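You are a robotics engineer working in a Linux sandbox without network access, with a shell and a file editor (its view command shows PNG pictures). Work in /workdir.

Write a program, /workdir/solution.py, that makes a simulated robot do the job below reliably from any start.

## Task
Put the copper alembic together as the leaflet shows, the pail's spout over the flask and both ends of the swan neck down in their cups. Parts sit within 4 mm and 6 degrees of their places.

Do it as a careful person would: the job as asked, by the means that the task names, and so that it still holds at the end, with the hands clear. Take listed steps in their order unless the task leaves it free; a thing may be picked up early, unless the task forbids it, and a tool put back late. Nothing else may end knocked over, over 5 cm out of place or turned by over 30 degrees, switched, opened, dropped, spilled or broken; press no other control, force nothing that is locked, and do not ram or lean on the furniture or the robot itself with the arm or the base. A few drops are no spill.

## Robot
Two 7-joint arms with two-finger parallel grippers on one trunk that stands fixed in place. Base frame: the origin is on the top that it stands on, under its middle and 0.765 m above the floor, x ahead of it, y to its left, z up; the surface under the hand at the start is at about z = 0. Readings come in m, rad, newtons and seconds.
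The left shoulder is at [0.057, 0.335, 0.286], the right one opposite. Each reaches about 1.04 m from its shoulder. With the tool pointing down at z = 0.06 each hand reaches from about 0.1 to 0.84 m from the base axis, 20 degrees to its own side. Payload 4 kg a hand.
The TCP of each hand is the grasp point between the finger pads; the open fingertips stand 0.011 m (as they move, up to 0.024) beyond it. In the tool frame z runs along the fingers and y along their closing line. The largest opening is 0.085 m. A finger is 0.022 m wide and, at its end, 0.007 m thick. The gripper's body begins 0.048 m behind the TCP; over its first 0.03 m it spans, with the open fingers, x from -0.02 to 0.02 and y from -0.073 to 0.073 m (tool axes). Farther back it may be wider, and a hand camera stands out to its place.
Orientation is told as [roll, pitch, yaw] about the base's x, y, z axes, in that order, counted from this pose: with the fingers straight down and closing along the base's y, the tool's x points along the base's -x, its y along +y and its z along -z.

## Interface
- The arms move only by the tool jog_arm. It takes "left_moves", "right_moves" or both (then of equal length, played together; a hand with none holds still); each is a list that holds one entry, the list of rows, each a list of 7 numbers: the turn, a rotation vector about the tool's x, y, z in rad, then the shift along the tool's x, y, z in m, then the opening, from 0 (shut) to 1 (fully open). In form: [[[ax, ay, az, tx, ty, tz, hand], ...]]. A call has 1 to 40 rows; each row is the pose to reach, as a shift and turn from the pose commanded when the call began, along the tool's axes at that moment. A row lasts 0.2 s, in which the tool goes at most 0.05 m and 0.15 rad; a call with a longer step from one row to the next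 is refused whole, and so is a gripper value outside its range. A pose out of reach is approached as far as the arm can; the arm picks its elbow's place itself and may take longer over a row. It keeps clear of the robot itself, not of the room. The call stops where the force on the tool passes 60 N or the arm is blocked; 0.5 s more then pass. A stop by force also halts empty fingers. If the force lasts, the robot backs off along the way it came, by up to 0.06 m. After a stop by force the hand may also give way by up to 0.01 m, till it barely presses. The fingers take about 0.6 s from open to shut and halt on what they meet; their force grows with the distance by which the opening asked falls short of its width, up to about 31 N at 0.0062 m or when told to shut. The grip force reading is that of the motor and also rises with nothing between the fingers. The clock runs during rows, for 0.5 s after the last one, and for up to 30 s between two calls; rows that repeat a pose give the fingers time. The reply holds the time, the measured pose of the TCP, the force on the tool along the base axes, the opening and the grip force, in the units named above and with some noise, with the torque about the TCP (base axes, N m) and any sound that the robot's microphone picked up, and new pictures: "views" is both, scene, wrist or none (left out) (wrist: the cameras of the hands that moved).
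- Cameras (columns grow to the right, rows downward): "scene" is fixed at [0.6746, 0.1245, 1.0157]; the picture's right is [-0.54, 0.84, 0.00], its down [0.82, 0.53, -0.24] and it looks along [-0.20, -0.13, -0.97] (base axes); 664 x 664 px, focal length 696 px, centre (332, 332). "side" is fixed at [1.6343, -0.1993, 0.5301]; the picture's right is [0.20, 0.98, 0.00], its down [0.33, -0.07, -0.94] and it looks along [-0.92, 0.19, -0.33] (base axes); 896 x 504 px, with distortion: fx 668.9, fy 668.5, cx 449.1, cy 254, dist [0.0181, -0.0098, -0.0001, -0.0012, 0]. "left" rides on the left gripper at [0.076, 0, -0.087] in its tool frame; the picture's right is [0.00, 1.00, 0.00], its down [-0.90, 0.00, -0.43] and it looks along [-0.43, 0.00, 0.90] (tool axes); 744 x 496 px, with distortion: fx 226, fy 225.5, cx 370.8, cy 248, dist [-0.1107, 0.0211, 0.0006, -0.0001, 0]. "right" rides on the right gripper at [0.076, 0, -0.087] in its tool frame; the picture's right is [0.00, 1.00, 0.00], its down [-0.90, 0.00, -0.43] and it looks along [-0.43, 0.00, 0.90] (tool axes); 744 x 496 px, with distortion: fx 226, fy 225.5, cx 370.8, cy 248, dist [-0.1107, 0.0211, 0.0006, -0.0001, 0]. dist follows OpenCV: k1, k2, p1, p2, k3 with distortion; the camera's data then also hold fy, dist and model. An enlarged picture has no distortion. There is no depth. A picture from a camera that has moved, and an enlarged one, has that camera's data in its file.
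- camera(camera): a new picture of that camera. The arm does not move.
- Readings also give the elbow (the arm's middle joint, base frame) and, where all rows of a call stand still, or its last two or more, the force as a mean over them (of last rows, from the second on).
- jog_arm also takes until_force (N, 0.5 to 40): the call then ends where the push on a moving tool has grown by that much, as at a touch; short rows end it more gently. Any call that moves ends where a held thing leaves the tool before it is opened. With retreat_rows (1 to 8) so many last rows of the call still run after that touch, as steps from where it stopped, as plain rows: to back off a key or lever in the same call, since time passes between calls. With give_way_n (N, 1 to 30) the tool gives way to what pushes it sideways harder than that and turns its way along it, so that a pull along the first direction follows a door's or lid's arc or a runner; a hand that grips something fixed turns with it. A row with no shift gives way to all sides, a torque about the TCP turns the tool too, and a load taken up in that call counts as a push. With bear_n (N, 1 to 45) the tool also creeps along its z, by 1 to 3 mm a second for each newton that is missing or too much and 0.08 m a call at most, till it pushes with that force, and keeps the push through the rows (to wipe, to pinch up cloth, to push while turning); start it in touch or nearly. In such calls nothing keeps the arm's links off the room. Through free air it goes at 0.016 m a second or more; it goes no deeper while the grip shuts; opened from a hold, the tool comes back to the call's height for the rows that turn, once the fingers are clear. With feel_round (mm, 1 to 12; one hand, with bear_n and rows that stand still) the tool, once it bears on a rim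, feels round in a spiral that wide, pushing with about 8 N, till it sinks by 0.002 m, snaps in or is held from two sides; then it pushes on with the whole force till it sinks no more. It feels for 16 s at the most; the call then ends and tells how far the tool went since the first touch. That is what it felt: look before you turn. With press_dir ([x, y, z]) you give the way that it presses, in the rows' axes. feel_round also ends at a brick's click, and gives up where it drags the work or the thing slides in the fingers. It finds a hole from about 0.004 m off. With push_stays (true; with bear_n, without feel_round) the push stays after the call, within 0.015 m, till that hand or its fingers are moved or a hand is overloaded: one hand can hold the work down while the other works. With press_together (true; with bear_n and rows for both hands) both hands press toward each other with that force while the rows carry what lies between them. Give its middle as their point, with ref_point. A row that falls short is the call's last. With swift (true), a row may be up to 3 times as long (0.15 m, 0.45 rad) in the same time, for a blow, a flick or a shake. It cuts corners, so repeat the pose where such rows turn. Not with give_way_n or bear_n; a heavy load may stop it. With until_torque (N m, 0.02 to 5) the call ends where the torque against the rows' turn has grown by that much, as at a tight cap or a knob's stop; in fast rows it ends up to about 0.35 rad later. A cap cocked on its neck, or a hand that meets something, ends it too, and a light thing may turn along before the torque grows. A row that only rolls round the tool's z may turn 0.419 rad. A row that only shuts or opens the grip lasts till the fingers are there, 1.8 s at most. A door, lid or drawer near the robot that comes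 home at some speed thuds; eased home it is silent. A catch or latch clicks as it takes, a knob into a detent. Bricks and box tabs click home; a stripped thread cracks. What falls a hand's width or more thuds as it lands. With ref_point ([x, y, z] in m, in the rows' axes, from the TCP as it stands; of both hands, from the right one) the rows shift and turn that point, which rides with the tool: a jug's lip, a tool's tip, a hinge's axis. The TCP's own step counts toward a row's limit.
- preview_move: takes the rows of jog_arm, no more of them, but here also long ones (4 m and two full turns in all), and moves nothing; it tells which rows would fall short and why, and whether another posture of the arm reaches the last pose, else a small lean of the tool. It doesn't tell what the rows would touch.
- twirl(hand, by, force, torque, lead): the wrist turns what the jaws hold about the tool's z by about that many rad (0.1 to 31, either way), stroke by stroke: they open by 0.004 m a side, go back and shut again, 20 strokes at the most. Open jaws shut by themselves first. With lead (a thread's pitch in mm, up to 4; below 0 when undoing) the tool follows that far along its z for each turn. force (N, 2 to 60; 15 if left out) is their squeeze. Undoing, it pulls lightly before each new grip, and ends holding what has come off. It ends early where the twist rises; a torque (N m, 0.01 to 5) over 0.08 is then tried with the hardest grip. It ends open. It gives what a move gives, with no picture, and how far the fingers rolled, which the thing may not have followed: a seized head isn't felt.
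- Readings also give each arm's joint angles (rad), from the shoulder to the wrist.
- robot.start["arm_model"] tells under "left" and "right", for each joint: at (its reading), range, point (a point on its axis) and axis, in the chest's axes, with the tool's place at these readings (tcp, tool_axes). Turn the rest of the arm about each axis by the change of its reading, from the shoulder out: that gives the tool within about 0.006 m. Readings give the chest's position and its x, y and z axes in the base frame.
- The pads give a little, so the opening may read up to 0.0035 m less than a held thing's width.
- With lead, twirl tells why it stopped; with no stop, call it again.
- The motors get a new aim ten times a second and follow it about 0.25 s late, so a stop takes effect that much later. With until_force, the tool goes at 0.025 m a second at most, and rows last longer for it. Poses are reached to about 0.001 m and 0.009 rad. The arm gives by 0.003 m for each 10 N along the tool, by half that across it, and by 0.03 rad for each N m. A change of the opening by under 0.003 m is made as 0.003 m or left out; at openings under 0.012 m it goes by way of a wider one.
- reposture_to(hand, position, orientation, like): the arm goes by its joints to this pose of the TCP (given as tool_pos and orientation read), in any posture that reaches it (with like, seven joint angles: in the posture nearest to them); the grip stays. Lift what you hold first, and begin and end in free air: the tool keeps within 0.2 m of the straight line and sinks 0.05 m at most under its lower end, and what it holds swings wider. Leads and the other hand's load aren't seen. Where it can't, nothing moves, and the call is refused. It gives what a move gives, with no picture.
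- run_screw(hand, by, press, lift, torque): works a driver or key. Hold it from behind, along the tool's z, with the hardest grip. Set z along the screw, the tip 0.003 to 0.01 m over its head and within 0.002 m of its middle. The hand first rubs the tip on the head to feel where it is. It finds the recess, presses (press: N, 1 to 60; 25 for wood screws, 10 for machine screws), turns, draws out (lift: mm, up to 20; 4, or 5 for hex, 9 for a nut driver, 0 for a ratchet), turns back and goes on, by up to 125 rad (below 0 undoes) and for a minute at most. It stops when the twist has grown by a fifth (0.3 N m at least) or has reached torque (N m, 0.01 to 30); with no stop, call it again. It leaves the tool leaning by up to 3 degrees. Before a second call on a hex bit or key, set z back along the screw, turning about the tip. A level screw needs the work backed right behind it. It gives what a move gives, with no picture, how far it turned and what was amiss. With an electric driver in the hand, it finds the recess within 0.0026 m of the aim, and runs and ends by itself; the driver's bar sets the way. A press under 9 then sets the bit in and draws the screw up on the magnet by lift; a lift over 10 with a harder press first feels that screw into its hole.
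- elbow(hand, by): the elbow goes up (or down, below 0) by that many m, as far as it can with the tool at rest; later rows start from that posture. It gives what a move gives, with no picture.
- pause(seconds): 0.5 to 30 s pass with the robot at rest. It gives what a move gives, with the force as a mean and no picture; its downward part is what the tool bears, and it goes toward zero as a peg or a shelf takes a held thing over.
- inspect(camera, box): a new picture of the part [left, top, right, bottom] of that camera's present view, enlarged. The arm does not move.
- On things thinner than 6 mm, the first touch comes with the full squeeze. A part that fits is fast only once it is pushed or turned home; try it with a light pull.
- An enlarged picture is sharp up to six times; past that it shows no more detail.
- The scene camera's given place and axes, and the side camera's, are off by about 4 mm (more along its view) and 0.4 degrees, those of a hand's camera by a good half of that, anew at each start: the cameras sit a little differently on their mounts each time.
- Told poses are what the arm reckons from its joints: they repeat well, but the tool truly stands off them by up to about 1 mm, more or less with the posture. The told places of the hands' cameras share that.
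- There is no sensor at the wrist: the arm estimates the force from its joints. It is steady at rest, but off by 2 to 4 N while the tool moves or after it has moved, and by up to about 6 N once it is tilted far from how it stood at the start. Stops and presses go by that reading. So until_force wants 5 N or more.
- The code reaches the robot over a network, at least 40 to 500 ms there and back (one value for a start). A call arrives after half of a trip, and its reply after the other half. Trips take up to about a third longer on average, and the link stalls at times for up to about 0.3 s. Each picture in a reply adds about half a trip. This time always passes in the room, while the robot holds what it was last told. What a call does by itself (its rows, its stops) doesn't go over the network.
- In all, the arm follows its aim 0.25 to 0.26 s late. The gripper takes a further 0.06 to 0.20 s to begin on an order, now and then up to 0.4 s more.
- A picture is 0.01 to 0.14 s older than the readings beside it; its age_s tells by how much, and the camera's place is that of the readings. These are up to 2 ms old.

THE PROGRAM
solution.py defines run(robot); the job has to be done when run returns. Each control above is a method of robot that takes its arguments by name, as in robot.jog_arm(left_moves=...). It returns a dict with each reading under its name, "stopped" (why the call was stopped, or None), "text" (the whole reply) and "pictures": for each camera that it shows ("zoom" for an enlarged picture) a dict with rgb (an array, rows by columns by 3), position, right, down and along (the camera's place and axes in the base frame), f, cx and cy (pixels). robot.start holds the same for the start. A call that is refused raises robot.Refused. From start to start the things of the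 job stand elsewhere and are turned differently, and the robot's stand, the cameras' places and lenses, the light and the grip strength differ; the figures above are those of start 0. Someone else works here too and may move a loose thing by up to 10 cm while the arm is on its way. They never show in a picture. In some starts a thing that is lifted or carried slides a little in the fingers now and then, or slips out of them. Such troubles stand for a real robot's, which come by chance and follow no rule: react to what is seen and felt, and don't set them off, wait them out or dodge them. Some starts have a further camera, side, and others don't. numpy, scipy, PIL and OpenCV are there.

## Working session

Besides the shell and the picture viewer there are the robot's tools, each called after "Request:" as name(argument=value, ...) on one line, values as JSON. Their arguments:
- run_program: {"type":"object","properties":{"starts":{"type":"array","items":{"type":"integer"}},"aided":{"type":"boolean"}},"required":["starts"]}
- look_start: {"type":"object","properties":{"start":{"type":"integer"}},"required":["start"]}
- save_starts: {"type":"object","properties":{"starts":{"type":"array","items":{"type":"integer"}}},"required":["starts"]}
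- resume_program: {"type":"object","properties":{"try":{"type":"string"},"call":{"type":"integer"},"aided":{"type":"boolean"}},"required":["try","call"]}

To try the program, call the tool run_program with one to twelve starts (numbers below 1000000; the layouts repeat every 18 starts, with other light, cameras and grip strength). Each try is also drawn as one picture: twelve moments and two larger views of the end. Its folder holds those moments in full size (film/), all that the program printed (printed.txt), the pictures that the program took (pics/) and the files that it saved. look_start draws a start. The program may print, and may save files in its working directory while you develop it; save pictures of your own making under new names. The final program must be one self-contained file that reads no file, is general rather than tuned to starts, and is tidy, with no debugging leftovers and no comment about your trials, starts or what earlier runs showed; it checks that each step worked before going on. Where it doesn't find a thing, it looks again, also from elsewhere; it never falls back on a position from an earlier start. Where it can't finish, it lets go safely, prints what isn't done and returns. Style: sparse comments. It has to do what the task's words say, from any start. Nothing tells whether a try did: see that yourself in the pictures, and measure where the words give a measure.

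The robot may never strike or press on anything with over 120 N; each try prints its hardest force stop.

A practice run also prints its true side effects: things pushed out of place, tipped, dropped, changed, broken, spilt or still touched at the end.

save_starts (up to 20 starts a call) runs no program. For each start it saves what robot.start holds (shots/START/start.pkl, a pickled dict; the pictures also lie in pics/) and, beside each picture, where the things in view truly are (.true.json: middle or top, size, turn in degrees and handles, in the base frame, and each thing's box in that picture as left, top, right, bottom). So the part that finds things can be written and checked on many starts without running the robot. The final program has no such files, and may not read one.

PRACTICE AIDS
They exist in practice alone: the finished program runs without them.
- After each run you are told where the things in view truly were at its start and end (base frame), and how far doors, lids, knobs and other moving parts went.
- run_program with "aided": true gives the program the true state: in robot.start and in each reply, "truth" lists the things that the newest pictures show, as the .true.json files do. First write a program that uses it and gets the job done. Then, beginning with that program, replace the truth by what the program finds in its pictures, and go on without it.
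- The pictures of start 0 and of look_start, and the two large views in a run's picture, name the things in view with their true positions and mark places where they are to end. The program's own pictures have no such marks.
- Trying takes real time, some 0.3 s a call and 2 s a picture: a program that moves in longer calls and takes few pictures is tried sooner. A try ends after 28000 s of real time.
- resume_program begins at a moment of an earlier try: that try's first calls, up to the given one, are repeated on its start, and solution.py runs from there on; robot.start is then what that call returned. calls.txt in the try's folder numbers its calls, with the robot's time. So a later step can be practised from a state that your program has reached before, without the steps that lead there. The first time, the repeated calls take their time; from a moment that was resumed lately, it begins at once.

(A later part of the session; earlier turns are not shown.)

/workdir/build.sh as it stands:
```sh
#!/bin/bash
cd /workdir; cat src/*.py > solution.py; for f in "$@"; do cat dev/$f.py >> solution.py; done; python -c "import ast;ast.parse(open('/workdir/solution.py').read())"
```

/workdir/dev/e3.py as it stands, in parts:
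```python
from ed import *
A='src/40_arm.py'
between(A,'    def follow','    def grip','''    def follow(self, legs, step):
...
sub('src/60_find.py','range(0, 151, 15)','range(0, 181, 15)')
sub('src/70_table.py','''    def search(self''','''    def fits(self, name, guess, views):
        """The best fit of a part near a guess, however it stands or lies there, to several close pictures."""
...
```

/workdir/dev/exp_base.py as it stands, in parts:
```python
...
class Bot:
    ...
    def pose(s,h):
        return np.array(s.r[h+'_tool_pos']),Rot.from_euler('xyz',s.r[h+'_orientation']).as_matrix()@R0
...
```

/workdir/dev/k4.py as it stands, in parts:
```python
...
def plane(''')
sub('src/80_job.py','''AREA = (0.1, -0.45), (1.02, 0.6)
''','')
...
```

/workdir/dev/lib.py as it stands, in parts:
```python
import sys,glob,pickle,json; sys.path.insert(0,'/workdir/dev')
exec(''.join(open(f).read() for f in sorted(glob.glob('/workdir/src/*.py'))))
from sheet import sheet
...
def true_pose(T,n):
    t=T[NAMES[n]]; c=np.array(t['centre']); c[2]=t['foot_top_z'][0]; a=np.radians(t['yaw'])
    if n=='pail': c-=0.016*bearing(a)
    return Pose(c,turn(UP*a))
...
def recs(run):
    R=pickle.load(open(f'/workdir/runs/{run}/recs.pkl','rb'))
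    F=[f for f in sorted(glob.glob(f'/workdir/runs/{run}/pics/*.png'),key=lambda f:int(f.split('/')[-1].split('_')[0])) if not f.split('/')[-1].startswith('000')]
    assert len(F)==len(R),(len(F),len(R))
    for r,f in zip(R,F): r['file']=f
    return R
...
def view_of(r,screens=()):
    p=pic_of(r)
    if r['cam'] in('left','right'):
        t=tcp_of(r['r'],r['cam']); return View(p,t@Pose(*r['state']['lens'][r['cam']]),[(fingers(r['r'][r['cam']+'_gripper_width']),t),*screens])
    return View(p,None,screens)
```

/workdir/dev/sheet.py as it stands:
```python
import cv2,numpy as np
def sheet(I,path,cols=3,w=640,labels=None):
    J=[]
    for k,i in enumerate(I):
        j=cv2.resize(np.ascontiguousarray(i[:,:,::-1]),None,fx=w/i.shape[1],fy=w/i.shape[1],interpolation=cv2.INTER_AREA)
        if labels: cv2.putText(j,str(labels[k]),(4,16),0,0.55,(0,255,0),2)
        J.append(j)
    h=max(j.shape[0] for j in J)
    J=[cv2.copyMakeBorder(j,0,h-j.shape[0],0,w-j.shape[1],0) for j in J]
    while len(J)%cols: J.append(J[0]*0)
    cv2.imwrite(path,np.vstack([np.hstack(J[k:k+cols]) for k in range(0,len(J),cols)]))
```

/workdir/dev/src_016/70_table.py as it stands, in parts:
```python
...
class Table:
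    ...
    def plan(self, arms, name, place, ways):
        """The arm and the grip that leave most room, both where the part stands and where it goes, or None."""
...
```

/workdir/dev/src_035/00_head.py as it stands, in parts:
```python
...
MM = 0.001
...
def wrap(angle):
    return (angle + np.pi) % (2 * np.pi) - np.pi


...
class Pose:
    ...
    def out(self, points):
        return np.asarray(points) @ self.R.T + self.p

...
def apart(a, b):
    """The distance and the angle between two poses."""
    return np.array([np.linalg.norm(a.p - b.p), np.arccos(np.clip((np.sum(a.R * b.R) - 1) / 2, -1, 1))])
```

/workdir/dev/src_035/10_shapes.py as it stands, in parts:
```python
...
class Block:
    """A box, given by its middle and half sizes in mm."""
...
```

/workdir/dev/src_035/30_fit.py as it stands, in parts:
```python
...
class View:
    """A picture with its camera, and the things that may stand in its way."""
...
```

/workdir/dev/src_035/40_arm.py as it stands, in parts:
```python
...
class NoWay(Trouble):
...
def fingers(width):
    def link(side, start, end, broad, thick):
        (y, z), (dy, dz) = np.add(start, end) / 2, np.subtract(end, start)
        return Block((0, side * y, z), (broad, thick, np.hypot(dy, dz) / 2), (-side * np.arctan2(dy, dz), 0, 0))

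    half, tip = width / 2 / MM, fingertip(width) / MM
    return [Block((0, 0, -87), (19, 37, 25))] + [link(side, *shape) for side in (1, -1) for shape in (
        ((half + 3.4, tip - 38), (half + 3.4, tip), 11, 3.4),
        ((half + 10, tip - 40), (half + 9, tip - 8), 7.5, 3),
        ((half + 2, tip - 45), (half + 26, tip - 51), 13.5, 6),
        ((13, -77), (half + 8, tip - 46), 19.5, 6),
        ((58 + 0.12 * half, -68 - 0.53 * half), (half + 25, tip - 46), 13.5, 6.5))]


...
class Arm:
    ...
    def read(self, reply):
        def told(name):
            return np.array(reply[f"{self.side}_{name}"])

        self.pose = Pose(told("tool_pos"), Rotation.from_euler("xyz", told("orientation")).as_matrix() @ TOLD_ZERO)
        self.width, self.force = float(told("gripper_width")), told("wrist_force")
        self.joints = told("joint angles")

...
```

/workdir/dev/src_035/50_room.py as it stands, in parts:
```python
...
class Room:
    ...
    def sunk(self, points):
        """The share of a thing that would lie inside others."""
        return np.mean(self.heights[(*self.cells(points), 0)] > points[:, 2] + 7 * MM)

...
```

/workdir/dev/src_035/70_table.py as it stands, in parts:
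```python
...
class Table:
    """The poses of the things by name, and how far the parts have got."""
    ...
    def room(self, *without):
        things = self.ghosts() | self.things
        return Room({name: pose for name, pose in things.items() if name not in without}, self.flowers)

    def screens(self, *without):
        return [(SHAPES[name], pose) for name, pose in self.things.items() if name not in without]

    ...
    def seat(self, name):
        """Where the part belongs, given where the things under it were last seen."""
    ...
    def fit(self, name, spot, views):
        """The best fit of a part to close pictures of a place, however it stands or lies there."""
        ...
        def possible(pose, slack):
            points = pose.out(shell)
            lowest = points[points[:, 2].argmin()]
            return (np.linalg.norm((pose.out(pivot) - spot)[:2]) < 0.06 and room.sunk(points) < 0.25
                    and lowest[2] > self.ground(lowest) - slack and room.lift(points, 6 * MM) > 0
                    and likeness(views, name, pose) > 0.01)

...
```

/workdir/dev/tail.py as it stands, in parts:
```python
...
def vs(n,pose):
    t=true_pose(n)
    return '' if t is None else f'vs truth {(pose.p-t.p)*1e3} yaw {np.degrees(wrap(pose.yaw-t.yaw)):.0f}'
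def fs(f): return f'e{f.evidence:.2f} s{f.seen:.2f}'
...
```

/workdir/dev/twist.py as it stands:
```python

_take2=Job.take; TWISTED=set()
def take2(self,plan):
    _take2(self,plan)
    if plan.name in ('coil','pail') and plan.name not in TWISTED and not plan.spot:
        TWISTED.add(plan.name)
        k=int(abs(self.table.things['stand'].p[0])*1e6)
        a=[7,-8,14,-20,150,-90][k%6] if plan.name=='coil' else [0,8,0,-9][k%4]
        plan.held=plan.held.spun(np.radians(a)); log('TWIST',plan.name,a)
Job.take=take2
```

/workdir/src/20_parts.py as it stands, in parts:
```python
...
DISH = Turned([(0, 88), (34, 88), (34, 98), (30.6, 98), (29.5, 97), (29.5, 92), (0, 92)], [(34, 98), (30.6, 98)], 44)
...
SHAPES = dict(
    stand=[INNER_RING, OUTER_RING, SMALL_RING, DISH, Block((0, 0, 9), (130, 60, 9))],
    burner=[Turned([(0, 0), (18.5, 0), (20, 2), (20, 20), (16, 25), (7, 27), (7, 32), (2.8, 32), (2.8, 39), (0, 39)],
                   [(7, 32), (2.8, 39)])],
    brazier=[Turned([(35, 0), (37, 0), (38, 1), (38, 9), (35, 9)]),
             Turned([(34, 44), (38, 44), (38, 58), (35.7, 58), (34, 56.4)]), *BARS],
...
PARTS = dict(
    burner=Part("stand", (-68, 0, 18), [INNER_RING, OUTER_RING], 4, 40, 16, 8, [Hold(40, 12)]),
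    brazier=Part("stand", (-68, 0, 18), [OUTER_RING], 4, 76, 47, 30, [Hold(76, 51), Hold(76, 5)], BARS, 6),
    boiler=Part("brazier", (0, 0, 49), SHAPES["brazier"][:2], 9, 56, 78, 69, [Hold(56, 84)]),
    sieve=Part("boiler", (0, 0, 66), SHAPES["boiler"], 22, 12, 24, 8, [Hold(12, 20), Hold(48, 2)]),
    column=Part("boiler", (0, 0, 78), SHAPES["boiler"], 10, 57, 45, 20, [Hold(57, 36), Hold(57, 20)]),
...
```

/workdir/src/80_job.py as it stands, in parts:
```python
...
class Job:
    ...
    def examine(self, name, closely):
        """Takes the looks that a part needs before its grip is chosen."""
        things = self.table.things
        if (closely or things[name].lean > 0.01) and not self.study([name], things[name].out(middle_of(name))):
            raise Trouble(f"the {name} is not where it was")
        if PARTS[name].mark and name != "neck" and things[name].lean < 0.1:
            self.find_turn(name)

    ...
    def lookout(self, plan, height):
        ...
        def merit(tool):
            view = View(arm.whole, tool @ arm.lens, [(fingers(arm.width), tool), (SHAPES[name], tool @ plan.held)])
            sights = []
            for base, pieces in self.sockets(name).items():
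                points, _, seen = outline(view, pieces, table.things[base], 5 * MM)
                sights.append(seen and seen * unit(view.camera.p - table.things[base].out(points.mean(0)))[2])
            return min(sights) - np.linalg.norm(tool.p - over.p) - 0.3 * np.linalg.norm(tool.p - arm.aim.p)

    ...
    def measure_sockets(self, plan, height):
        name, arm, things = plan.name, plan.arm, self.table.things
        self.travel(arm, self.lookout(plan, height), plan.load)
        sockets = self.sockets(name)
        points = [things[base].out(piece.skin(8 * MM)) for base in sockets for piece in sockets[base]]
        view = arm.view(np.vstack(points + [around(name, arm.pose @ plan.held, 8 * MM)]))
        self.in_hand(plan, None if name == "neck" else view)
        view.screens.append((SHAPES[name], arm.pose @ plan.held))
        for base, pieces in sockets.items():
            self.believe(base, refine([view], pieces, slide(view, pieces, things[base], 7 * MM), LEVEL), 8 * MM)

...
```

View /workdir/view/a.png

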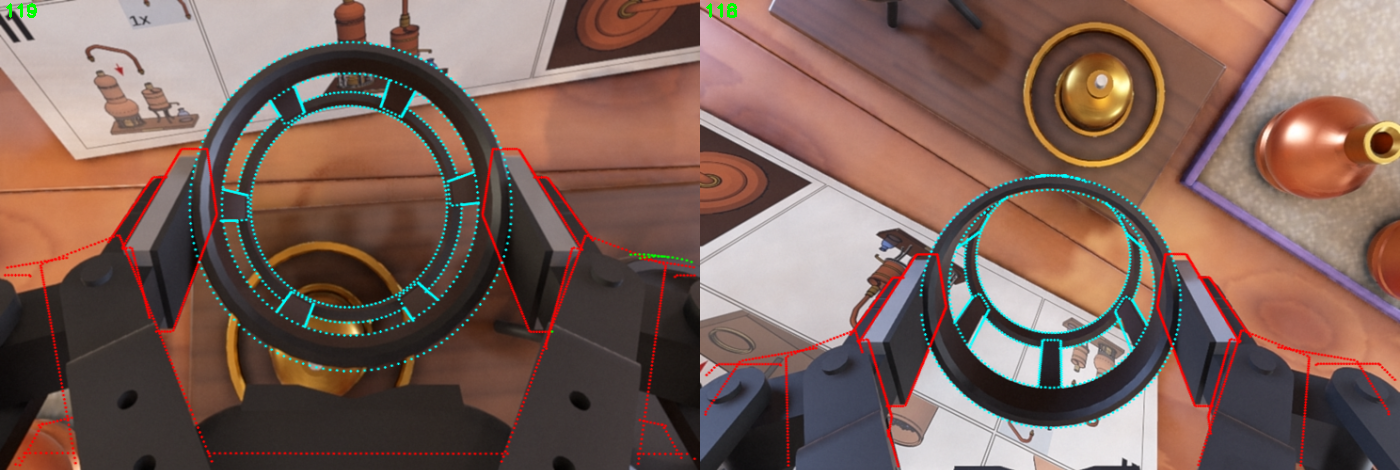

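```bash
cd /workdir && cat dev/t4.py | head -40; cat dev/t6.py | head -50; cp -r src dev/src_036; python - <<'E'
def sub(path,a,b):
    s=open(path).read(); assert s.count(a)==1,(path,a,s.count(a)); open(path,'w').write(s.replace(a,b))
sub('src/40_arm.py','''    return [Block((0, 0, -87), (19, 37, 25))] + [link(side''','''    palm = [Block((0, 0, -87), (19, 37, 25)), Block((0, 0, -55), (18, 19, 7))]
    return palm + [link(side''')
J='src/80_job.py'
sub(J,'''            view = View(arm.whole, tool @ arm.lens, [(fingers(arm.width), tool), (SHAPES[name], tool @ plan.held)])
            sights = []
''','''            screens = [(fingers(arm.width), tool), (SHAPES[name], tool @ plan.held), ([DISH], table.things["stand"])]
            view, sights = View(arm.whole, tool @ arm.lens, screens), []
''')
sub(J,'''        view.screens.append((SHAPES[name], arm.pose @ plan.held))
''','''        view.screens += [(SHAPES[name], arm.pose @ plan.held), ([DISH], things["stand"])]
''')
sub(J,'''        things = self.table.things
        if (closely or things[name].lean > 0.01) and not''','''        things = self.table.things
        if name in self.table.placed:
            closely = apart(things[name], self.table.seat(name))[0] > 4 * MM
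        if (closely or things[name].lean > 0.01) and not''')
sub('src/70_table.py','''            return (np.linalg.norm((pose.out(pivot) - spot)[:2]) < 0.06 and room.sunk(points) < 0.25
''','''            nested = name in self.placed and apart(pose, self.things[name])[0] < 8 * MM
            return (np.linalg.norm((pose.out(pivot) - spot)[:2]) < 0.06 and (nested or room.sunk(points) < 0.25)
''')
E
sed -n 216,294p src/70_table.py
```

```text
from lib import *
import time
def load(k):
    class Rb: start=pickle.load(open(f'/workdir/shots/{k}/start.pkl','rb'))
    return Job(Rb)
LAY=pickle.load(open('/workdir/dev/layouts.pkl','rb'))
def layout(k):
    j=load(0); tb=j.table; tb.things={n:Pose(*p) for n,p in LAY[k][0].items()}; tb.flowers=LAY[k][1]
    return k,j,tb
def tilt(p): return np.degrees(np.arcsin(p.R[2,0]))
if __name__=='__main__':
  for i in range(int(sys.argv[1]),int(sys.argv[2])):
    k,j,tb=layout(i); t=time.time(); out=[]
    for n in PARTS:
        p=tb.advance(j.arms,n)
        if p is None:
            try:
                q=tb.detour(j.arms,n); out.append(f'DETOUR {q.name} {np.round(q.spot.p*1e3)}'); tb.things[q.name]=q.spot@q.stance; p=tb.advance(j.arms,n)
            except Trouble as e: out.append(n+' NONE')
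        if p: out.append(f"{n[:3]} {p.arm.side[0]}{tilt(p.tool(tb.things[n])):.0f}")
        tb.things[n]=tb.seat(n); tb.seated.add(n); tb.placed.add(n)
    print(k,'|'.join(out),'%.0f'%(time.time()-t),flush=True)
from t4 import *
import collections
def lying(n,lean,yaw):
    R=turn(np.radians(lean)*np.array([1,0,0]))@turn(UP*np.random.default_rng(int(yaw*100)).choice([-1,1])*2.1*(n=='pail'))
    return stances(n,R,[yaw])[0]
def ways(j,tb,p): return ''
if __name__=='__main__':
  C=collections.defaultdict(collections.Counter)
  for i in range(int(sys.argv[1]),int(sys.argv[2])):
    k,j,tb=layout(i); t=time.time(); out=[]; rng=np.random.default_rng(i)
    for n in PARTS:
        home=tb.things[n]; room=tb.room(n)
        for _ in range(200):
            p=home.p+rng.uniform(0,1)*(tb.seat(n).p-home.p)+rng.normal(0,0.035,3); p[2]=tb.floor(p)
            lean=rng.choice(dict(burner=(132,132,90),boiler=(20,100),sieve=(127,),helmet=(119,),neck=(90,-90),brazier=(90,179.9),column=(90,179.9),pail=(90,179.9)).get(n,(90,))); pose=lying(n,lean,rng.uniform(0,6.28)).moved(p)
            if room.lift(pose.out(skin(n,4*MM)),0.002)<0.004 and p[2]<0.01: break
        tb.things[n]=pose; s=''
        kind="long"
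        for step in range(5):
            q=tb.advance(j.arms,n)
            if q: s+=f'w{q.width*1e3:.0f}{q.arm.side[0]}{tilt(q.tool(tb.things[n])):.0f}>{tilt(q.tool((q.spot or tb.seat(n))@q.stance)):.0f}'+('~' if q.stance.lean>0.01 else '')+ways(j,tb,q); kind='direct' if step==0 else 'detour'; break
            try: q=tb.detour(j.arms,n); s+=f'D({q.name[:3]}{ways(j,tb,q)})'; tb.things[q.name]=q.spot@q.stance
            except Trouble: s+='NONE'; kind='none'; break
        C[n][kind+('!' if '!' in s else '')]+=1
        out.append(f'{n[:3]}{lean} {s}')
        tb.things[n]=tb.seat(n); tb.seated.add(n); tb.placed.add(n)
    print(k,'|'.join(out),'%.0f'%(time.time()-t),flush=True)
  print({n:dict(c) for n,c in C.items()})
            self.things[best.name] = best.pose
            self.unsure.pop(best.name, None)
            del leads[best.name]

    def plans(self, arms, name, goals):
        """For each goal that can be had, a spot (None for the seat) with a choice of stances:
        the arm, grip and stance that leave most room, both where the part is and there."""
        pose, room = self.things[name], self.room(name)

        def cost(arm, tool, opening, away, rise):
            tilt, roll = np.arcsin(tool.R[2, :2])
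            if abs(roll) > 0.8 or not (arm.posture(tool @ away) and arm.posture(tool.moved(rise * UP))):
                return np.inf
            slant = 0.5 * tilt ** 2 - 0.15 * min(tilt, 0) + 4 * roll ** 4
            return room.strain(arm, tool, hand_points(min(opening, OPEN))) + slant

        @cache
        def open_to(arm, tool, away):
            return room.has_way(arm, arm.rest, tool @ away, hand_points(OPEN))

        def passable(plan, tool, there, rise):
            body = np.vstack([hand_points(plan.width), plan.load])
            return (open_to(plan.arm, tool, plan.away) and open_to(plan.arm, there, plan.away)
                    and room.has_way(plan.arm, tool, there.moved(rise * UP), body))

        grasps = fallen_grasps(name, pose, room) if pose.lean > FALLEN else standing_grasps(name, pose)
        picks = [(cost(arm, tool, width + 12 * MM, Pose(away @ tool.R), 0.07) - 0.5 * arm.sign * pose.p[1], tool,
                  Plan(name, arm, width, tool.inv() @ pose, Pose(away @ tool.R)))
                 for tool, away, width in grasps for arm in arms]
        picks = sorted((pick for pick in picks if pick[0] < np.inf), key=lambda pick: pick[0])
        for spot, choice in goals:
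            place, rise = (spot, 0.03) if spot else (self.seat(name), PARTS[name].depth * MM + 0.06)
            best, least = None, np.inf
            for first, tool, plan in picks:
                if first >= least or plan.tool(place @ choice[0]).R[2, 2] > -0.2:
                    continue
                for stance in choice:
                    there = plan.tool(place @ stance)
                    total = first + 0.05 * apart(tool, there)[1]
                    if total < least:
                        total += cost(plan.arm, there, plan.width + 7 * MM, plan.away, rise)
                    if total < least and (pose.lean < FALLEN or passable(plan, tool, there, rise)):
                        best, least = replace(plan, stance=stance, spot=spot), total
            if best:
                yield best

    def free_spots(self, name):
        """Level places in and between the trays where the part can stand, the roomiest first."""
        room, points = self.room(name), skin(name, 8 * MM)
        inside = [(x, y, 0) for x in (-0.08, 0.08) for y in (-0.11, 0.11)]
        corners = np.vstack([tray.out(inside) for tray in self.trays()])
        hull = cv2.convexHull(np.float32(corners[:, :2]))
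        others = np.array([pose.p for other, pose in self.things.items() if other in PARTS and other != name])
        spots = []
        for x in np.arange(corners[:, 0].min(), corners[:, 0].max(), 0.02):
            for y in np.arange(corners[:, 1].min(), corners[:, 1].max(), 0.02):
                spot = np.array([x, y, self.floor([x, y, 0])])
                if cv2.pointPolygonTest(hull, (x, y), False) > 0 and room.lift(points + spot, 0.02) < 0.021:
                    spots.append(spot)
        spots.sort(key=lambda spot: 0.1 * np.linalg.norm(spot - self.things[name].p)
                   - min(np.linalg.norm((others - spot)[:, :2], axis=1).min(), 0.16))
        kept = []
        for spot in spots:
            if all(np.linalg.norm(spot - other.p) > 0.075 for other in kept):
                kept.append(Pose(spot))
        return kept

    def shifts(self, arms, name):
        """Plans that stand the part on a free spot. A fallen one may be let go leaning a little, to rock upright."""
        pose = self.things[name]
        leans, spots = np.linspace(0, rocking(name), 3 if pose.lean > FALLEN else 1), self.free_spots(name)
        yield from self.plans(arms, name, ((spot, stances(name, leaning(pose.R, lean), HEADINGS))
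                                           for lean in leans for spot in spots))

    def turns(self, arms, name):
        """Plans that lay a fallen part down elsewhere, turned another way; on its side if it stands on its head."""
        pose, room, points = self.things[name], self.room(name), skin(name, 8 * MM)
        if pose.lean < 2.8:
            choices = [[way] for way in stances(name, pose.R, HEADINGS[::3])]
```

```bash
cd /workdir/dev && sed -i "s#glob.glob('/workdir/src/\*.py')#glob.glob(__import__('os').environ.get('SRC','/workdir/src')+'/*.py')#" lib.py && export OMP_NUM_THREADS=1 && (python t4.py 0 9 > /tmp/a.txt & python t4.py 9 18 > /tmp/b.txt; wait); cat /tmp/a.txt /tmp/b.txt; python - <<'E'
from lib import *
for run in ('036_start112','036_start117','036_start118'):
    R=recs(run); S=[r for r in R if r['tag']=='study coil'][:3]; st=S[-1]['state']
    tb=Table({k:Pose(*v) for k,v in st['things'].items()},st['flowers']); tb.placed=set(list(PARTS)[:9])
    f=tb.fit('coil',S[-1]['spot'],[view_of(r,tb.screens('coil')) for r in S]); t=true_pose(S[-1]['truth'],'coil')
    print(run,'%.2f'%f.evidence,(f.pose.p-t.p)*1e3,'lean %.1f'%np.degrees(f.pose.lean),'yaw %.0f'%np.degrees(wrap(f.pose.yaw-t.yaw)))
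E
```

```text
0 bur r20|bra l-0|boi r10|sie l0|col r-10|hel r-0|fla l10|pai l-0|coi l-0|nec l-0 4
1 bur r20|bra r20|boi r10|sie r0|col r-20|hel r0|fla l10|pai l-0|coi l0|nec l10 4
2 bur r10|bra l10|boi r10|sie r-0|col r-20|hel r-0|fla l0|pai l-0|coi l-10|nec l0 4
3 bur r20|bra l-0|boi r10|sie r-0|col r-10|hel r-0|fla l10|pai l0|coi l0|nec l-0 5
4 bur r30|bra r20|boi l10|sie l0|col r-20|hel r-0|fla l-0|pai l-0|coi l-0|nec l10 3
5 bur l0|bra r20|boi r20|sie l10|col r-20|hel r0|fla l-0|pai l-0|coi l0|nec l-0 3
6 bur l-0|bra r20|boi r10|sie r20|col r-0|hel r-0|fla l10|pai l-0|coi l0|nec l0 3
7 bur r0|bra l20|boi r20|sie l0|col r20|hel r-0|fla l-10|pai l-0|coi l0|nec l0 4
8 bur r0|bra l30|boi r20|sie r10|col r20|hel r-0|fla l10|pai l-0|coi l0|nec l10 3
9 bur r0|bra r10|boi r10|sie r-0|col l10|hel r-0|fla l10|pai l-0|coi l-0|nec l0 4
10 bur l0|bra r20|boi r20|sie r30|col r-10|hel r-0|fla l10|pai l-0|coi l0|nec l-0 3
11 bur l0|bra l40|boi l30|sie l0|col l30|hel r10|fla l-10|pai l-0|coi l0|nec l-0 4
12 bur l30|bra l0|boi r30|sie l10|col l30|hel r10|fla l-0|pai l-0|coi l-0|nec l0 3
13 bur l40|bra l20|boi r20|sie l0|col l30|hel r10|fla l10|pai l0|coi l0|nec l0 4
14 bur r20|bra r0|boi r10|sie l0|col r-10|hel r0|fla l10|pai l-0|coi l-0|nec l10 4
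15 bur r-0|bra l10|boi r10|sie r-0|col r-10|hel r-0|fla l10|pai l-0|coi l0|nec l-0 3
16 bur l10|bra r30|boi r20|sie r0|col r-20|hel r-0|fla l-0|pai l-0|coi l-0|nec l-0 5
17 bur r20|bra r10|boi r10|sie l0|col r-20|hel r-0|fla l10|pai l0|coi l0|nec l-0 4
036_start112 0.80 [0.76 0.01 0.95] lean 0.4 yaw -5
036_start117 0.77 [ 0.57 -1.76  0.44] lean 1.0 yaw -2
036_start118 0.82 [1.32 0.96 0.34] lean 0.9 yaw -8
```

```bash
cd /workdir/dev && export OMP_NUM_THREADS=1 && (timeout 560 python t6.py 0 6 > /tmp/a.txt & SRC=/workdir/dev/src_036 timeout 560 python t6.py 0 6 > /tmp/b.txt; wait); echo new; cat /tmp/a.txt; echo old; cat /tmp/b.txt
```

```text
new
0 bur90 w40l35>-36~|bra90.0 w76r-35>55|boi100 w56l-20>77|sie127 w12l-40>59~|col179.9 D(col)w57r10>76~|hel119 D(hel)w60l-35>74~|fla90 w36l-5>72~|pai179.9 D(pai)w59l30>-60|coi90 w20l12>-75|nec90 D(nec)w10r-45>40 28
1 bur132 D(bur)w40l65>-48~|bra179.9 D(bra)w76l42>-45|boi100 w56l-24>72|sie127 w12r-30>69~|col90.0 w57r-19>70|hel119 D(hel)w60r51>-51~|fla90 w36l-24>65|pai179.9 D(pai)w59l45>-45|coi90 w20l12>-75|nec90 D(nec)w10r-45>45 34
2 bur132 w40l-30>64~|bra179.9 D(bra)w76l-19>70|boi20 w56r0>20|sie127 w48l-10>61~|col90.0 w57l-12>75|hel119 D(hel)w60l-38>70~|fla90 w36l19>-45~|pai90.0 w59l-45>45|coi90 w20l28>-60|nec90 D(nec)w10r-45>40 32
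3 bur132 w40l-29>65~|bra90.0 w76l35>-55|boi20 w56r4>20|sie127 w48l25>-46~|col179.9 D(col)w57l-16>70|hel119 w60r48>-56~|fla90 w36l-10>67~|pai179.9 D(pai)w59l35>-55|coi90 w20l14>-75|nec90 D(nec)w10r-45>40 25
4 bur90 w40r5>-47~|bra179.9 D(bra)w76r10>75~|boi100 w56l-42>56|sie127 D(sie)w48l25>-46~|col90.0 D(col)w57r10>76~|hel119 D(hel)w60r-30>68~|fla90 w36l5>70~|pai179.9 D(pai)w59l-25>65|coi90 w20l28>-60|nec90 w10r-45>40 30
5 bur132 w40r-40>54~|bra179.9 D(bra)w76l-45>45|boi20 w56r8>-10|sie127 w48l25>-46~|col179.9 D(col)w57r10>76~|hel119 D(hel)w60l-37>70~|fla90 w36l-33>55|pai179.9 D(pai)w59l-45>45|coi90 w20l-14>75|nec-90 NONE 45
{'burner': {'direct': 5, 'detour': 1}, 'brazier': {'direct': 2, 'detour': 4}, 'boiler': {'direct': 6}, 'sieve': {'direct': 5, 'detour': 1}, 'column': {'detour': 4, 'direct': 2}, 'helmet': {'detour': 5, 'direct': 1}, 'flask': {'direct': 6}, 'pail': {'detour': 5, 'direct': 1}, 'coil': {'direct': 6}, 'neck': {'detour': 4, 'direct': 1, 'none': 1}}
old
0 bur90 w40l35>-36~|bra90.0 w76r-35>55|boi100 w56l-20>77|sie127 w12l-40>59~|col179.9 D(col)w57r10>76~|hel119 D(hel)w60l-35>74~|fla90 w36l-5>72~|pai179.9 D(pai)w59l30>-60|coi90 w20l12>-75|nec90 D(nec)w10r-45>40 28
1 bur132 D(bur)w40l65>-48~|bra179.9 D(bra)w76l42>-45|boi100 w56l-24>72|sie127 w12r-30>69~|col90.0 w57r-19>70|hel119 D(hel)w60r51>-51~|fla90 w36l-24>65|pai179.9 D(pai)w59l45>-45|coi90 w20l12>-75|nec90 D(nec)w10r-45>45 33
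2 bur132 w40l-30>64~|bra179.9 D(bra)w76l-19>70|boi20 w56r0>20|sie127 w48l-10>61~|col90.0 w57l-12>75|hel119 D(hel)w60l-38>70~|fla90 w36l19>-45~|pai90.0 w59l-45>45|coi90 w20l28>-60|nec90 D(nec)w10r-45>40 30
3 bur132 w40l-29>65~|bra90.0 w76l35>-55|boi20 w56r4>20|sie127 w48l25>-46~|col179.9 D(col)w57l-16>70|hel119 w60r48>-56~|fla90 w36l-10>67~|pai179.9 D(pai)w59l35>-55|coi90 w20l14>-75|nec90 D(nec)w10r-45>40 24
4 bur90 w40r5>-47~|bra179.9 D(bra)w76r10>75~|boi100 w56l-42>56|sie127 D(sie)w48l25>-46~|col90.0 D(col)w57r10>76~|hel119 D(hel)w60r-30>68~|fla90 w36l5>70~|pai179.9 D(pai)w59l-25>65|coi90 w20l28>-60|nec90 w10r-45>40 28
5 bur132 w40r-40>54~|bra179.9 D(bra)w76l-45>45|boi20 w56r8>-10|sie127 w48l25>-46~|col179.9 D(col)w57r10>76~|hel119 D(hel)w60l-37>70~|fla90 w36l-33>55|pai179.9 D(pai)w59l-45>45|coi90 w20l-14>75|nec-90 NONE 44
{'burner': {'direct': 5, 'detour': 1}, 'brazier': {'direct': 2, 'detour': 4}, 'boiler': {'direct': 6}, 'sieve': {'direct': 5, 'detour': 1}, 'column': {'detour': 4, 'direct': 2}, 'helmet': {'detour': 5, 'direct': 1}, 'flask': {'direct': 6}, 'pail': {'detour': 5, 'direct': 1}, 'coil': {'direct': 6}, 'neck': {'detour': 4, 'direct': 1, 'none': 1}}
```

```bash
cd /workdir && sed -i 's/else \[0,8,0,-9\]\[k%4\]/else 0/' dev/twist.py && ./build.sh tail twist
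```

```text
(no output)
```

Request:
run_program(starts=[112,116,117,118,119], aided=true)

```text
start 112: the program ran to its end; ended at 923 s after 449 calls; force stops 0; side effects: none; picture: runs/037_start112/film.png
truly, at the start (base frame, m): alembic stand middle [0.526, -0.036, 0.049], turned 137.0 degrees; spirit burner middle [0.902, -0.115, 0.028], turned 134.0 degrees; onion helmet middle [0.678, -0.163, 0.042], turned 134.0 degrees; iron brazier ring middle [0.823, -0.039, 0.037], turned 134.0 degrees; lavender column middle [0.739, -0.251, 0.038], turned 134.0 degrees; copper boiler middle [0.821, -0.179, 0.052], turned 134.0 degrees; swan neck middle [0.349, 0.132, 0.075], turned 137.0 degrees; brass sieve middle [0.705, 0.037, 0.015], turned -88.0 degrees; cooling coil middle [0.378, 0.331, 0.061], turned -59.0 degrees; cooling pail middle [0.495, 0.212, 0.046], turned -141.0 degrees; blue glass flask middle [0.33, 0.246, 0.036], turned 29.0 degrees; flower bunch middle [0.641, -0.456, 0.254], turned 45.0 degrees; flower jug middle [0.668, -0.458, 0.101], turned -5.0 degrees; alembic part tray middle [0.413, 0.244, 0.043], turned 137.0 degrees; teapot lid middle [0.746, -0.796, 0.146], turned 45.0 degrees; teapot middle [0.751, -0.791, 0.074], turned 41.0 degrees
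truly, at the end (base frame, m): alembic stand middle [0.526, -0.036, 0.049], turned 137.0 degrees; spirit burner middle [0.575, -0.082, 0.038], turned -164.0 degrees; onion helmet middle [0.575, -0.083, 0.229], turned 136.0 degrees; iron brazier ring middle [0.575, -0.083, 0.047], turned -163.0 degrees; lavender column middle [0.575, -0.084, 0.175], turned 136.0 degrees; copper boiler middle [0.575, -0.083, 0.111], turned 166.0 degrees; swan neck middle [0.534, -0.044, 0.251], turned 136.0 degrees; brass sieve middle [0.574, -0.083, 0.148], turned -84.0 degrees; cooling coil middle [0.494, -0.005, 0.147], turned 136.0 degrees; cooling pail middle [0.482, 0.005, 0.13], turned 137.0 degrees; blue glass flask middle [0.451, 0.035, 0.046], turned 31.0 degrees; alembic leaflet middle [0.337, -0.22, 0.133], turned 130.0 degrees; alembic part tray middle [0.413, 0.244, 0.043], turned 137.0 degrees; flower bunch middle [0.641, -0.456, 0.254], turned 45.0 degrees
truly, parts that move: giftbox right front ear turns from 90 (shut) to 0 (open) degrees: 0 at the start, 0 to 0 on the way, 0 at the end; giftbox right back ear turns from 90 (shut) to 0 (open) degrees: 0 at the start, 0 to 0 on the way, 0 at the end; giftbox right inner wall turns from 90 (shut) to 0 (open) degrees: 0 at the start, 0 to 0 on the way, 0 at the end; giftbox right wall top turns from 90 (shut) to 0 (open) degrees: 0 at the start, 0 to 0 on the way, 0 at the end
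Setback: the left arm did not arrive (stopped in row 5 (left hand): the held thing left the tool; the commanded pose is now the measured one).
Setback: the coil does not sit right.
The alembic is put together.

start 116: the program ran to its end; ended at 720 s after 375 calls; force stops 0; side effects: none; picture: runs/037_start116/film.png
truly, at the start (base frame, m): alembic stand middle [0.503, -0.052, 0.049], turned 131.0 degrees; spirit burner middle [0.649, -0.023, 0.02], turned 142.0 degrees; onion helmet middle [0.687, -0.161, 0.042], turned 134.0 degrees; iron brazier ring middle [0.831, -0.036, 0.037], turned 134.0 degrees; lavender column middle [0.748, -0.248, 0.038], turned 134.0 degrees; copper boiler middle [0.83, -0.176, 0.052], turned 134.0 degrees; swan neck middle [0.336, 0.139, 0.075], turned 134.0 degrees; brass sieve middle [0.748, -0.078, 0.023], turned 55.0 degrees; cooling coil middle [0.466, 0.216, 0.061], turned 137.0 degrees; cooling pail middle [0.405, 0.359, 0.046], turned 178.0 degrees; blue glass flask middle [0.317, 0.256, 0.036], turned -29.0 degrees; alembic leaflet middle [0.306, -0.209, 0.133], turned 125.0 degrees; flower bunch middle [0.641, -0.456, 0.254], turned 45.0 degrees; alembic part tray middle [0.405, 0.248, 0.043], turned 134.0 degrees; flower jug middle [0.668, -0.458, 0.101], turned -5.0 degrees; alembic part tray middle [0.804, -0.145, 0.007], turned 134.0 degrees
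truly, at the end (base frame, m): alembic stand middle [0.503, -0.052, 0.049], turned 131.0 degrees; spirit burner middle [0.548, -0.102, 0.038], turned 138.0 degrees; onion helmet middle [0.55, -0.103, 0.229], turned 130.0 degrees; iron brazier ring middle [0.548, -0.103, 0.047], turned 132.0 degrees; lavender column middle [0.549, -0.103, 0.175], turned -140.0 degrees; copper boiler middle [0.549, -0.103, 0.111], turned 145.0 degrees; swan neck middle [0.512, -0.061, 0.251], turned 132.0 degrees; brass sieve middle [0.549, -0.102, 0.148], turned 50.0 degrees; cooling coil middle [0.475, -0.018, 0.147], turned 131.0 degrees; cooling pail middle [0.464, -0.006, 0.13], turned 131.0 degrees; blue glass flask middle [0.437, 0.025, 0.046], turned 27.0 degrees; alembic leaflet middle [0.306, -0.209, 0.133], turned 125.0 degrees; alembic part tray middle [0.405, 0.248, 0.043], turned 134.0 degrees; flower bunch middle [0.641, -0.456, 0.254], turned 45.0 degrees
truly, parts that move: giftbox right back ear turns from 90 (shut) to 0 (open) degrees: 0 at the start, 0 to 0 on the way, 0 at the end; giftbox right wall top turns from 90 (shut) to 0 (open) degrees: 0 at the start, 0 to 0 on the way, 0 at the end; giftbox right inner wall turns from 90 (shut) to 0 (open) degrees: 0 at the start, 0 to 0 on the way, 0 at the end; giftbox right front ear turns from 90 (shut) to 0 (open) degrees: 0 at the start, 0 to 0 on the way, 0 at the end; giftbox right outer wall turns from 90 (shut) to 0 (open) degrees: 0 at the start, 0 to 0 on the way, 0 at the end
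Setback: the coil does not sit right.
The alembic is put together.

start 117: the program ran to its end; ended at 809 s after 352 calls; force stops 0; side effects: none; picture: runs/037_start117/film.png
truly, at the start (base frame, m): alembic stand middle [0.44, -0.04, 0.049], turned 135.0 degrees; spirit burner middle [0.597, 0.011, 0.02], turned 145.0 degrees; onion helmet middle [0.608, -0.163, 0.042], turned 134.0 degrees; iron brazier ring middle [0.752, -0.039, 0.037], turned 134.0 degrees; lavender column middle [0.685, 0.046, 0.03], turned 78.0 degrees; copper boiler middle [0.729, -0.21, 0.052], turned 122.0 degrees; swan neck middle [0.274, 0.141, 0.075], turned 134.0 degrees; brass sieve middle [0.68, -0.094, 0.023], turned 134.0 degrees; cooling coil middle [0.363, 0.164, 0.061], turned 134.0 degrees; cooling pail middle [0.476, 0.288, 0.046], turned 8.0 degrees; blue glass flask middle [0.309, 0.281, 0.036], turned 11.0 degrees; flower bunch middle [0.57, -0.456, 0.254], turned 45.0 degrees; flower jug middle [0.598, -0.458, 0.101], turned -5.0 degrees; teapot lid middle [0.675, -0.796, 0.146], turned 45.0 degrees; alembic part tray middle [0.344, 0.249, 0.043], turned 134.0 degrees; teapot middle [0.68, -0.791, 0.074], turned 41.0 degrees
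truly, at the end (base frame, m): alembic stand middle [0.44, -0.04, 0.049], turned 135.0 degrees; spirit burner middle [0.488, -0.087, 0.038], turned 145.0 degrees; onion helmet middle [0.489, -0.089, 0.229], turned 136.0 degrees; iron brazier ring middle [0.488, -0.088, 0.047], turned 135.0 degrees; lavender column middle [0.489, -0.089, 0.175], turned 78.0 degrees; copper boiler middle [0.489, -0.088, 0.111], turned 152.0 degrees; swan neck middle [0.449, -0.049, 0.251], turned 135.0 degrees; brass sieve middle [0.488, -0.088, 0.148], turned 134.0 degrees; cooling coil middle [0.409, -0.009, 0.147], turned 135.0 degrees; cooling pail middle [0.398, 0.002, 0.13], turned 134.0 degrees; blue glass flask middle [0.368, 0.032, 0.046], turned 71.0 degrees; alembic leaflet middle [0.264, -0.227, 0.133], turned 123.0 degrees; flower bunch middle [0.57, -0.456, 0.254], turned 45.0 degrees; alembic part tray middle [0.344, 0.249, 0.043], turned 134.0 degrees
Setback: the coil does not sit right.
The alembic is put together.

start 118: the program ran to its end; ended at 1290 s after 597 calls; force stops 0; side effects: none; picture: runs/037_start118/film.png
truly, at the start (base frame, m): alembic stand middle [0.511, -0.04, 0.049], turned 135.0 degrees; spirit burner middle [0.675, 0.02, 0.02], turned -97.0 degrees; onion helmet middle [0.679, -0.151, 0.042], turned 134.0 degrees; iron brazier ring middle [0.822, -0.026, 0.037], turned 134.0 degrees; lavender column middle [0.74, -0.238, 0.038], turned 134.0 degrees; copper boiler middle [0.821, -0.166, 0.052], turned 134.0 degrees; swan neck middle [0.345, 0.141, 0.075], turned 134.0 degrees; brass sieve middle [0.873, -0.094, 0.023], turned -38.0 degrees; cooling coil middle [0.329, 0.286, 0.061], turned -68.0 degrees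; cooling pail middle [0.444, 0.345, 0.046], turned -96.0 degrees; blue glass flask middle [0.397, 0.158, 0.036], turned -2.0 degrees; alembic leaflet middle [0.344, -0.194, 0.133], turned 138.0 degrees; alembic part tray middle [0.414, 0.249, 0.043], turned 134.0 degrees; flower bunch middle [0.641, -0.456, 0.254], turned 45.0 degrees; flower jug middle [0.668, -0.458, 0.101], turned -5.0 degrees
truly, at the end (base frame, m): alembic stand middle [0.511, -0.04, 0.049], turned 135.0 degrees; spirit burner middle [0.559, -0.088, 0.038], turned -100.0 degrees; onion helmet middle [0.56, -0.087, 0.229], turned 134.0 degrees; iron brazier ring middle [0.559, -0.088, 0.047], turned -165.0 degrees; lavender column middle [0.56, -0.087, 0.175], turned 104.0 degrees; copper boiler middle [0.56, -0.087, 0.111], turned 149.0 degrees; swan neck middle [0.52, -0.048, 0.251], turned 136.0 degrees; brass sieve middle [0.56, -0.087, 0.148], turned -38.0 degrees; cooling coil middle [0.48, -0.008, 0.147], turned 135.0 degrees; cooling pail middle [0.468, 0.003, 0.13], turned 135.0 degrees; blue glass flask middle [0.439, 0.032, 0.046], turned 59.0 degrees; alembic leaflet middle [0.344, -0.194, 0.133], turned 138.0 degrees; alembic part tray middle [0.414, 0.249, 0.043], turned 134.0 degrees; flower bunch middle [0.641, -0.456, 0.254], turned 45.0 degrees
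Setback: the burner is not where it was.
Setback: the flask is not where it was.
Setback: the flask is not where it was.
Setback: the flask is not where it was.
Setback: the coil does not sit right.
The alembic is put together.

start 119: the program ran to its end; ended at 933 s after 439 calls; force stops 0; side effects: none; picture: runs/037_start119/film.png
truly, at the start (base frame, m): alembic stand middle [0.472, 0.052, 0.049], turned 135.0 degrees; spirit burner middle [0.703, 0.141, 0.02], turned -158.0 degrees; onion helmet middle [0.652, -0.051, 0.042], turned 134.0 degrees; iron brazier ring middle [0.868, 0.015, 0.037], turned 153.0 degrees; lavender column middle [0.713, -0.138, 0.038], turned 134.0 degrees; copper boiler middle [0.795, -0.065, 0.052], turned 134.0 degrees; swan neck middle [0.31, 0.247, 0.075], turned 134.0 degrees; brass sieve middle [0.638, 0.069, 0.015], turned 102.0 degrees; cooling coil middle [0.369, 0.274, 0.061], turned 87.0 degrees; cooling pail middle [0.428, 0.394, 0.046], turned 75.0 degrees; blue glass flask middle [0.27, 0.382, 0.036], turned -98.0 degrees; alembic leaflet middle [0.323, -0.094, 0.133], turned 141.0 degrees; alembic part tray middle [0.379, 0.355, 0.043], turned 134.0 degrees; flower bunch middle [0.606, -0.35, 0.254], turned 45.0 degrees
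truly, at the end (base frame, m): alembic stand middle [0.472, 0.052, 0.049], turned 135.0 degrees; spirit burner middle [0.52, 0.004, 0.038], turned -159.0 degrees; onion helmet middle [0.521, 0.005, 0.229], turned 135.0 degrees; iron brazier ring middle [0.521, 0.005, 0.047], turned 75.0 degrees; lavender column middle [0.521, 0.005, 0.175], turned 149.0 degrees; copper boiler middle [0.521, 0.005, 0.111], turned -166.0 degrees; swan neck middle [0.481, 0.045, 0.251], turned 136.0 degrees; brass sieve middle [0.521, 0.004, 0.148], turned 103.0 degrees; cooling coil middle [0.441, 0.084, 0.147], turned 133.0 degrees; cooling pail middle [0.429, 0.094, 0.13], turned 139.0 degrees; blue glass flask middle [0.4, 0.123, 0.046], turned -38.0 degrees; flower bunch middle [0.606, -0.35, 0.254], turned 45.0 degrees; alembic leaflet middle [0.323, -0.094, 0.133], turned 141.0 degrees; alembic part tray middle [0.379, 0.355, 0.043], turned 134.0 degrees
Setback: the burner is not where it was.
Setback: the coil does not sit right.
The alembic is put together.
```

```bash
cd /workdir && ./build.sh && for d in runs/037_*; do cp -al $d dev/data/; echo "== $d"; grep -h "TWIST coil\|TROUBLE\|EXC\|see put \(brazier\|flask\|pail\) \|PLAN coil" $d/log.txt | sed 's/shift \[[^]]*\]//; s/vs truth//' | cut -c1-120; done
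```

```text
== runs/037_start112
[135 298s]   see put brazier : stand e1.25 s1.00   [-0.1 -0.6  0. ] yaw -0
[175 372s] TROUBLE in put : the left arm did not arrive (stopped in row 5 (left hand): the held thing left the tool; the
[300 637s]   see put flask : stand e1.20 s1.00   [-0.2  1.5  0. ] yaw -0
[321 672s]   see put pail : stand e1.11 s1.00   [-0.5  1.7  0. ] yaw -0
[337 696s] PLAN coil left [377. 331. 122.] w20 head 60->-102 tilt -0->0 cost cpu 0.2
[343 708s] TWIST coil 14
[363 749s] TROUBLE in put : the coil does not sit right
[402 838s] PLAN coil right [494.  -6. 209.] w20 head 30->43 tilt -0->0 cost cpu 0.3
== runs/037_start116
[112 244s]   see put brazier : stand e1.13 s0.85   [-0.4 -0.4  0. ] yaw 0
[221 436s]   see put flask : stand e1.42 s1.00   [-0.  -0.3 -0. ] yaw 0
[241 472s]   see put pail : stand e1.11 s1.00   [ 0.2 -0.4 -0. ] yaw 0
[256 492s] PLAN coil left [467. 215. 122.] w20 head -30->-38 tilt -0->0 cost cpu 0.2
[262 501s] TWIST coil -8
[277 526s] TROUBLE in put : the coil does not sit right
[326 637s] PLAN coil right [476. -19. 209.] w20 head 45->39 tilt -0->-0 cost cpu 0.2
== runs/037_start117
[100 259s]   see put brazier : stand e1.37 s1.00   [-0.2  0.  -0. ] yaw -0
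[206 484s]   see put flask : stand e1.39 s1.00   [ 0.5  0.3 -0. ] yaw -0
[227 529s]   see put pail : stand e1.40 s1.00   [ 0.7  0.3 -0. ] yaw -0
[245 563s] PLAN coil left [364. 164. 122.] w20 head -30->-29 tilt -0->-0 cost cpu 0.2
[251 574s] TWIST coil -90
[268 612s] TROUBLE in put : the coil does not sit right
[302 703s] PLAN coil right [409. -10. 209.] w20 head 90->2 tilt -0->0 cost cpu 0.3
== runs/037_start118
[78 199s] TROUBLE in believe : the burner is not where it was
[206 482s]   see put brazier : stand e1.25 s1.00   [-0.2  0.5 -0. ] yaw -0
[308 654s] TROUBLE in believe : the flask is not where it was
[354 776s] TROUBLE in believe : the flask is not where it was
[393 874s] TROUBLE in believe : the flask is not where it was
[446 1013s]   see put flask : stand e1.40 s1.00   [-0.6  0.6 -0. ] yaw -0
[469 1054s]   see put pail : stand e1.23 s1.00   [-0.5  0.9 -0. ] yaw -0
[485 1077s] PLAN coil left [329. 287. 122.] w20 head 60->-97 tilt 0->0 cost cpu 0.2
[492 1089s] TWIST coil -90
[508 1118s] TROUBLE in put : the coil does not sit right
[549 1204s] PLAN coil right [478.  -8. 209.] w20 head 90->-1 tilt -0->0 cost cpu 0.3
== runs/037_start119
[67 165s] TROUBLE in believe : the burner is not where it was
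[175 414s]   see put brazier : stand e1.08 s0.76   [ 0.3  1.8 -0. ] yaw 0
[302 660s]   see put flask : stand e1.15 s1.00   [ 0.6  0.1 -0. ] yaw 0
[323 702s]   see put pail : stand e1.14 s1.00   [ 0.3  0.1 -0. ] yaw 0
[338 726s] PLAN coil left [369. 275. 122.] w20 head -45->4 tilt 0->-0 cost cpu 0.2
[344 738s] TWIST coil 150
[363 776s] TROUBLE in put : the coil does not sit right
[392 842s] PLAN coil left [441.  85. 209.] w20 head -105->43 tilt -0->0 cost cpu 0.3
```

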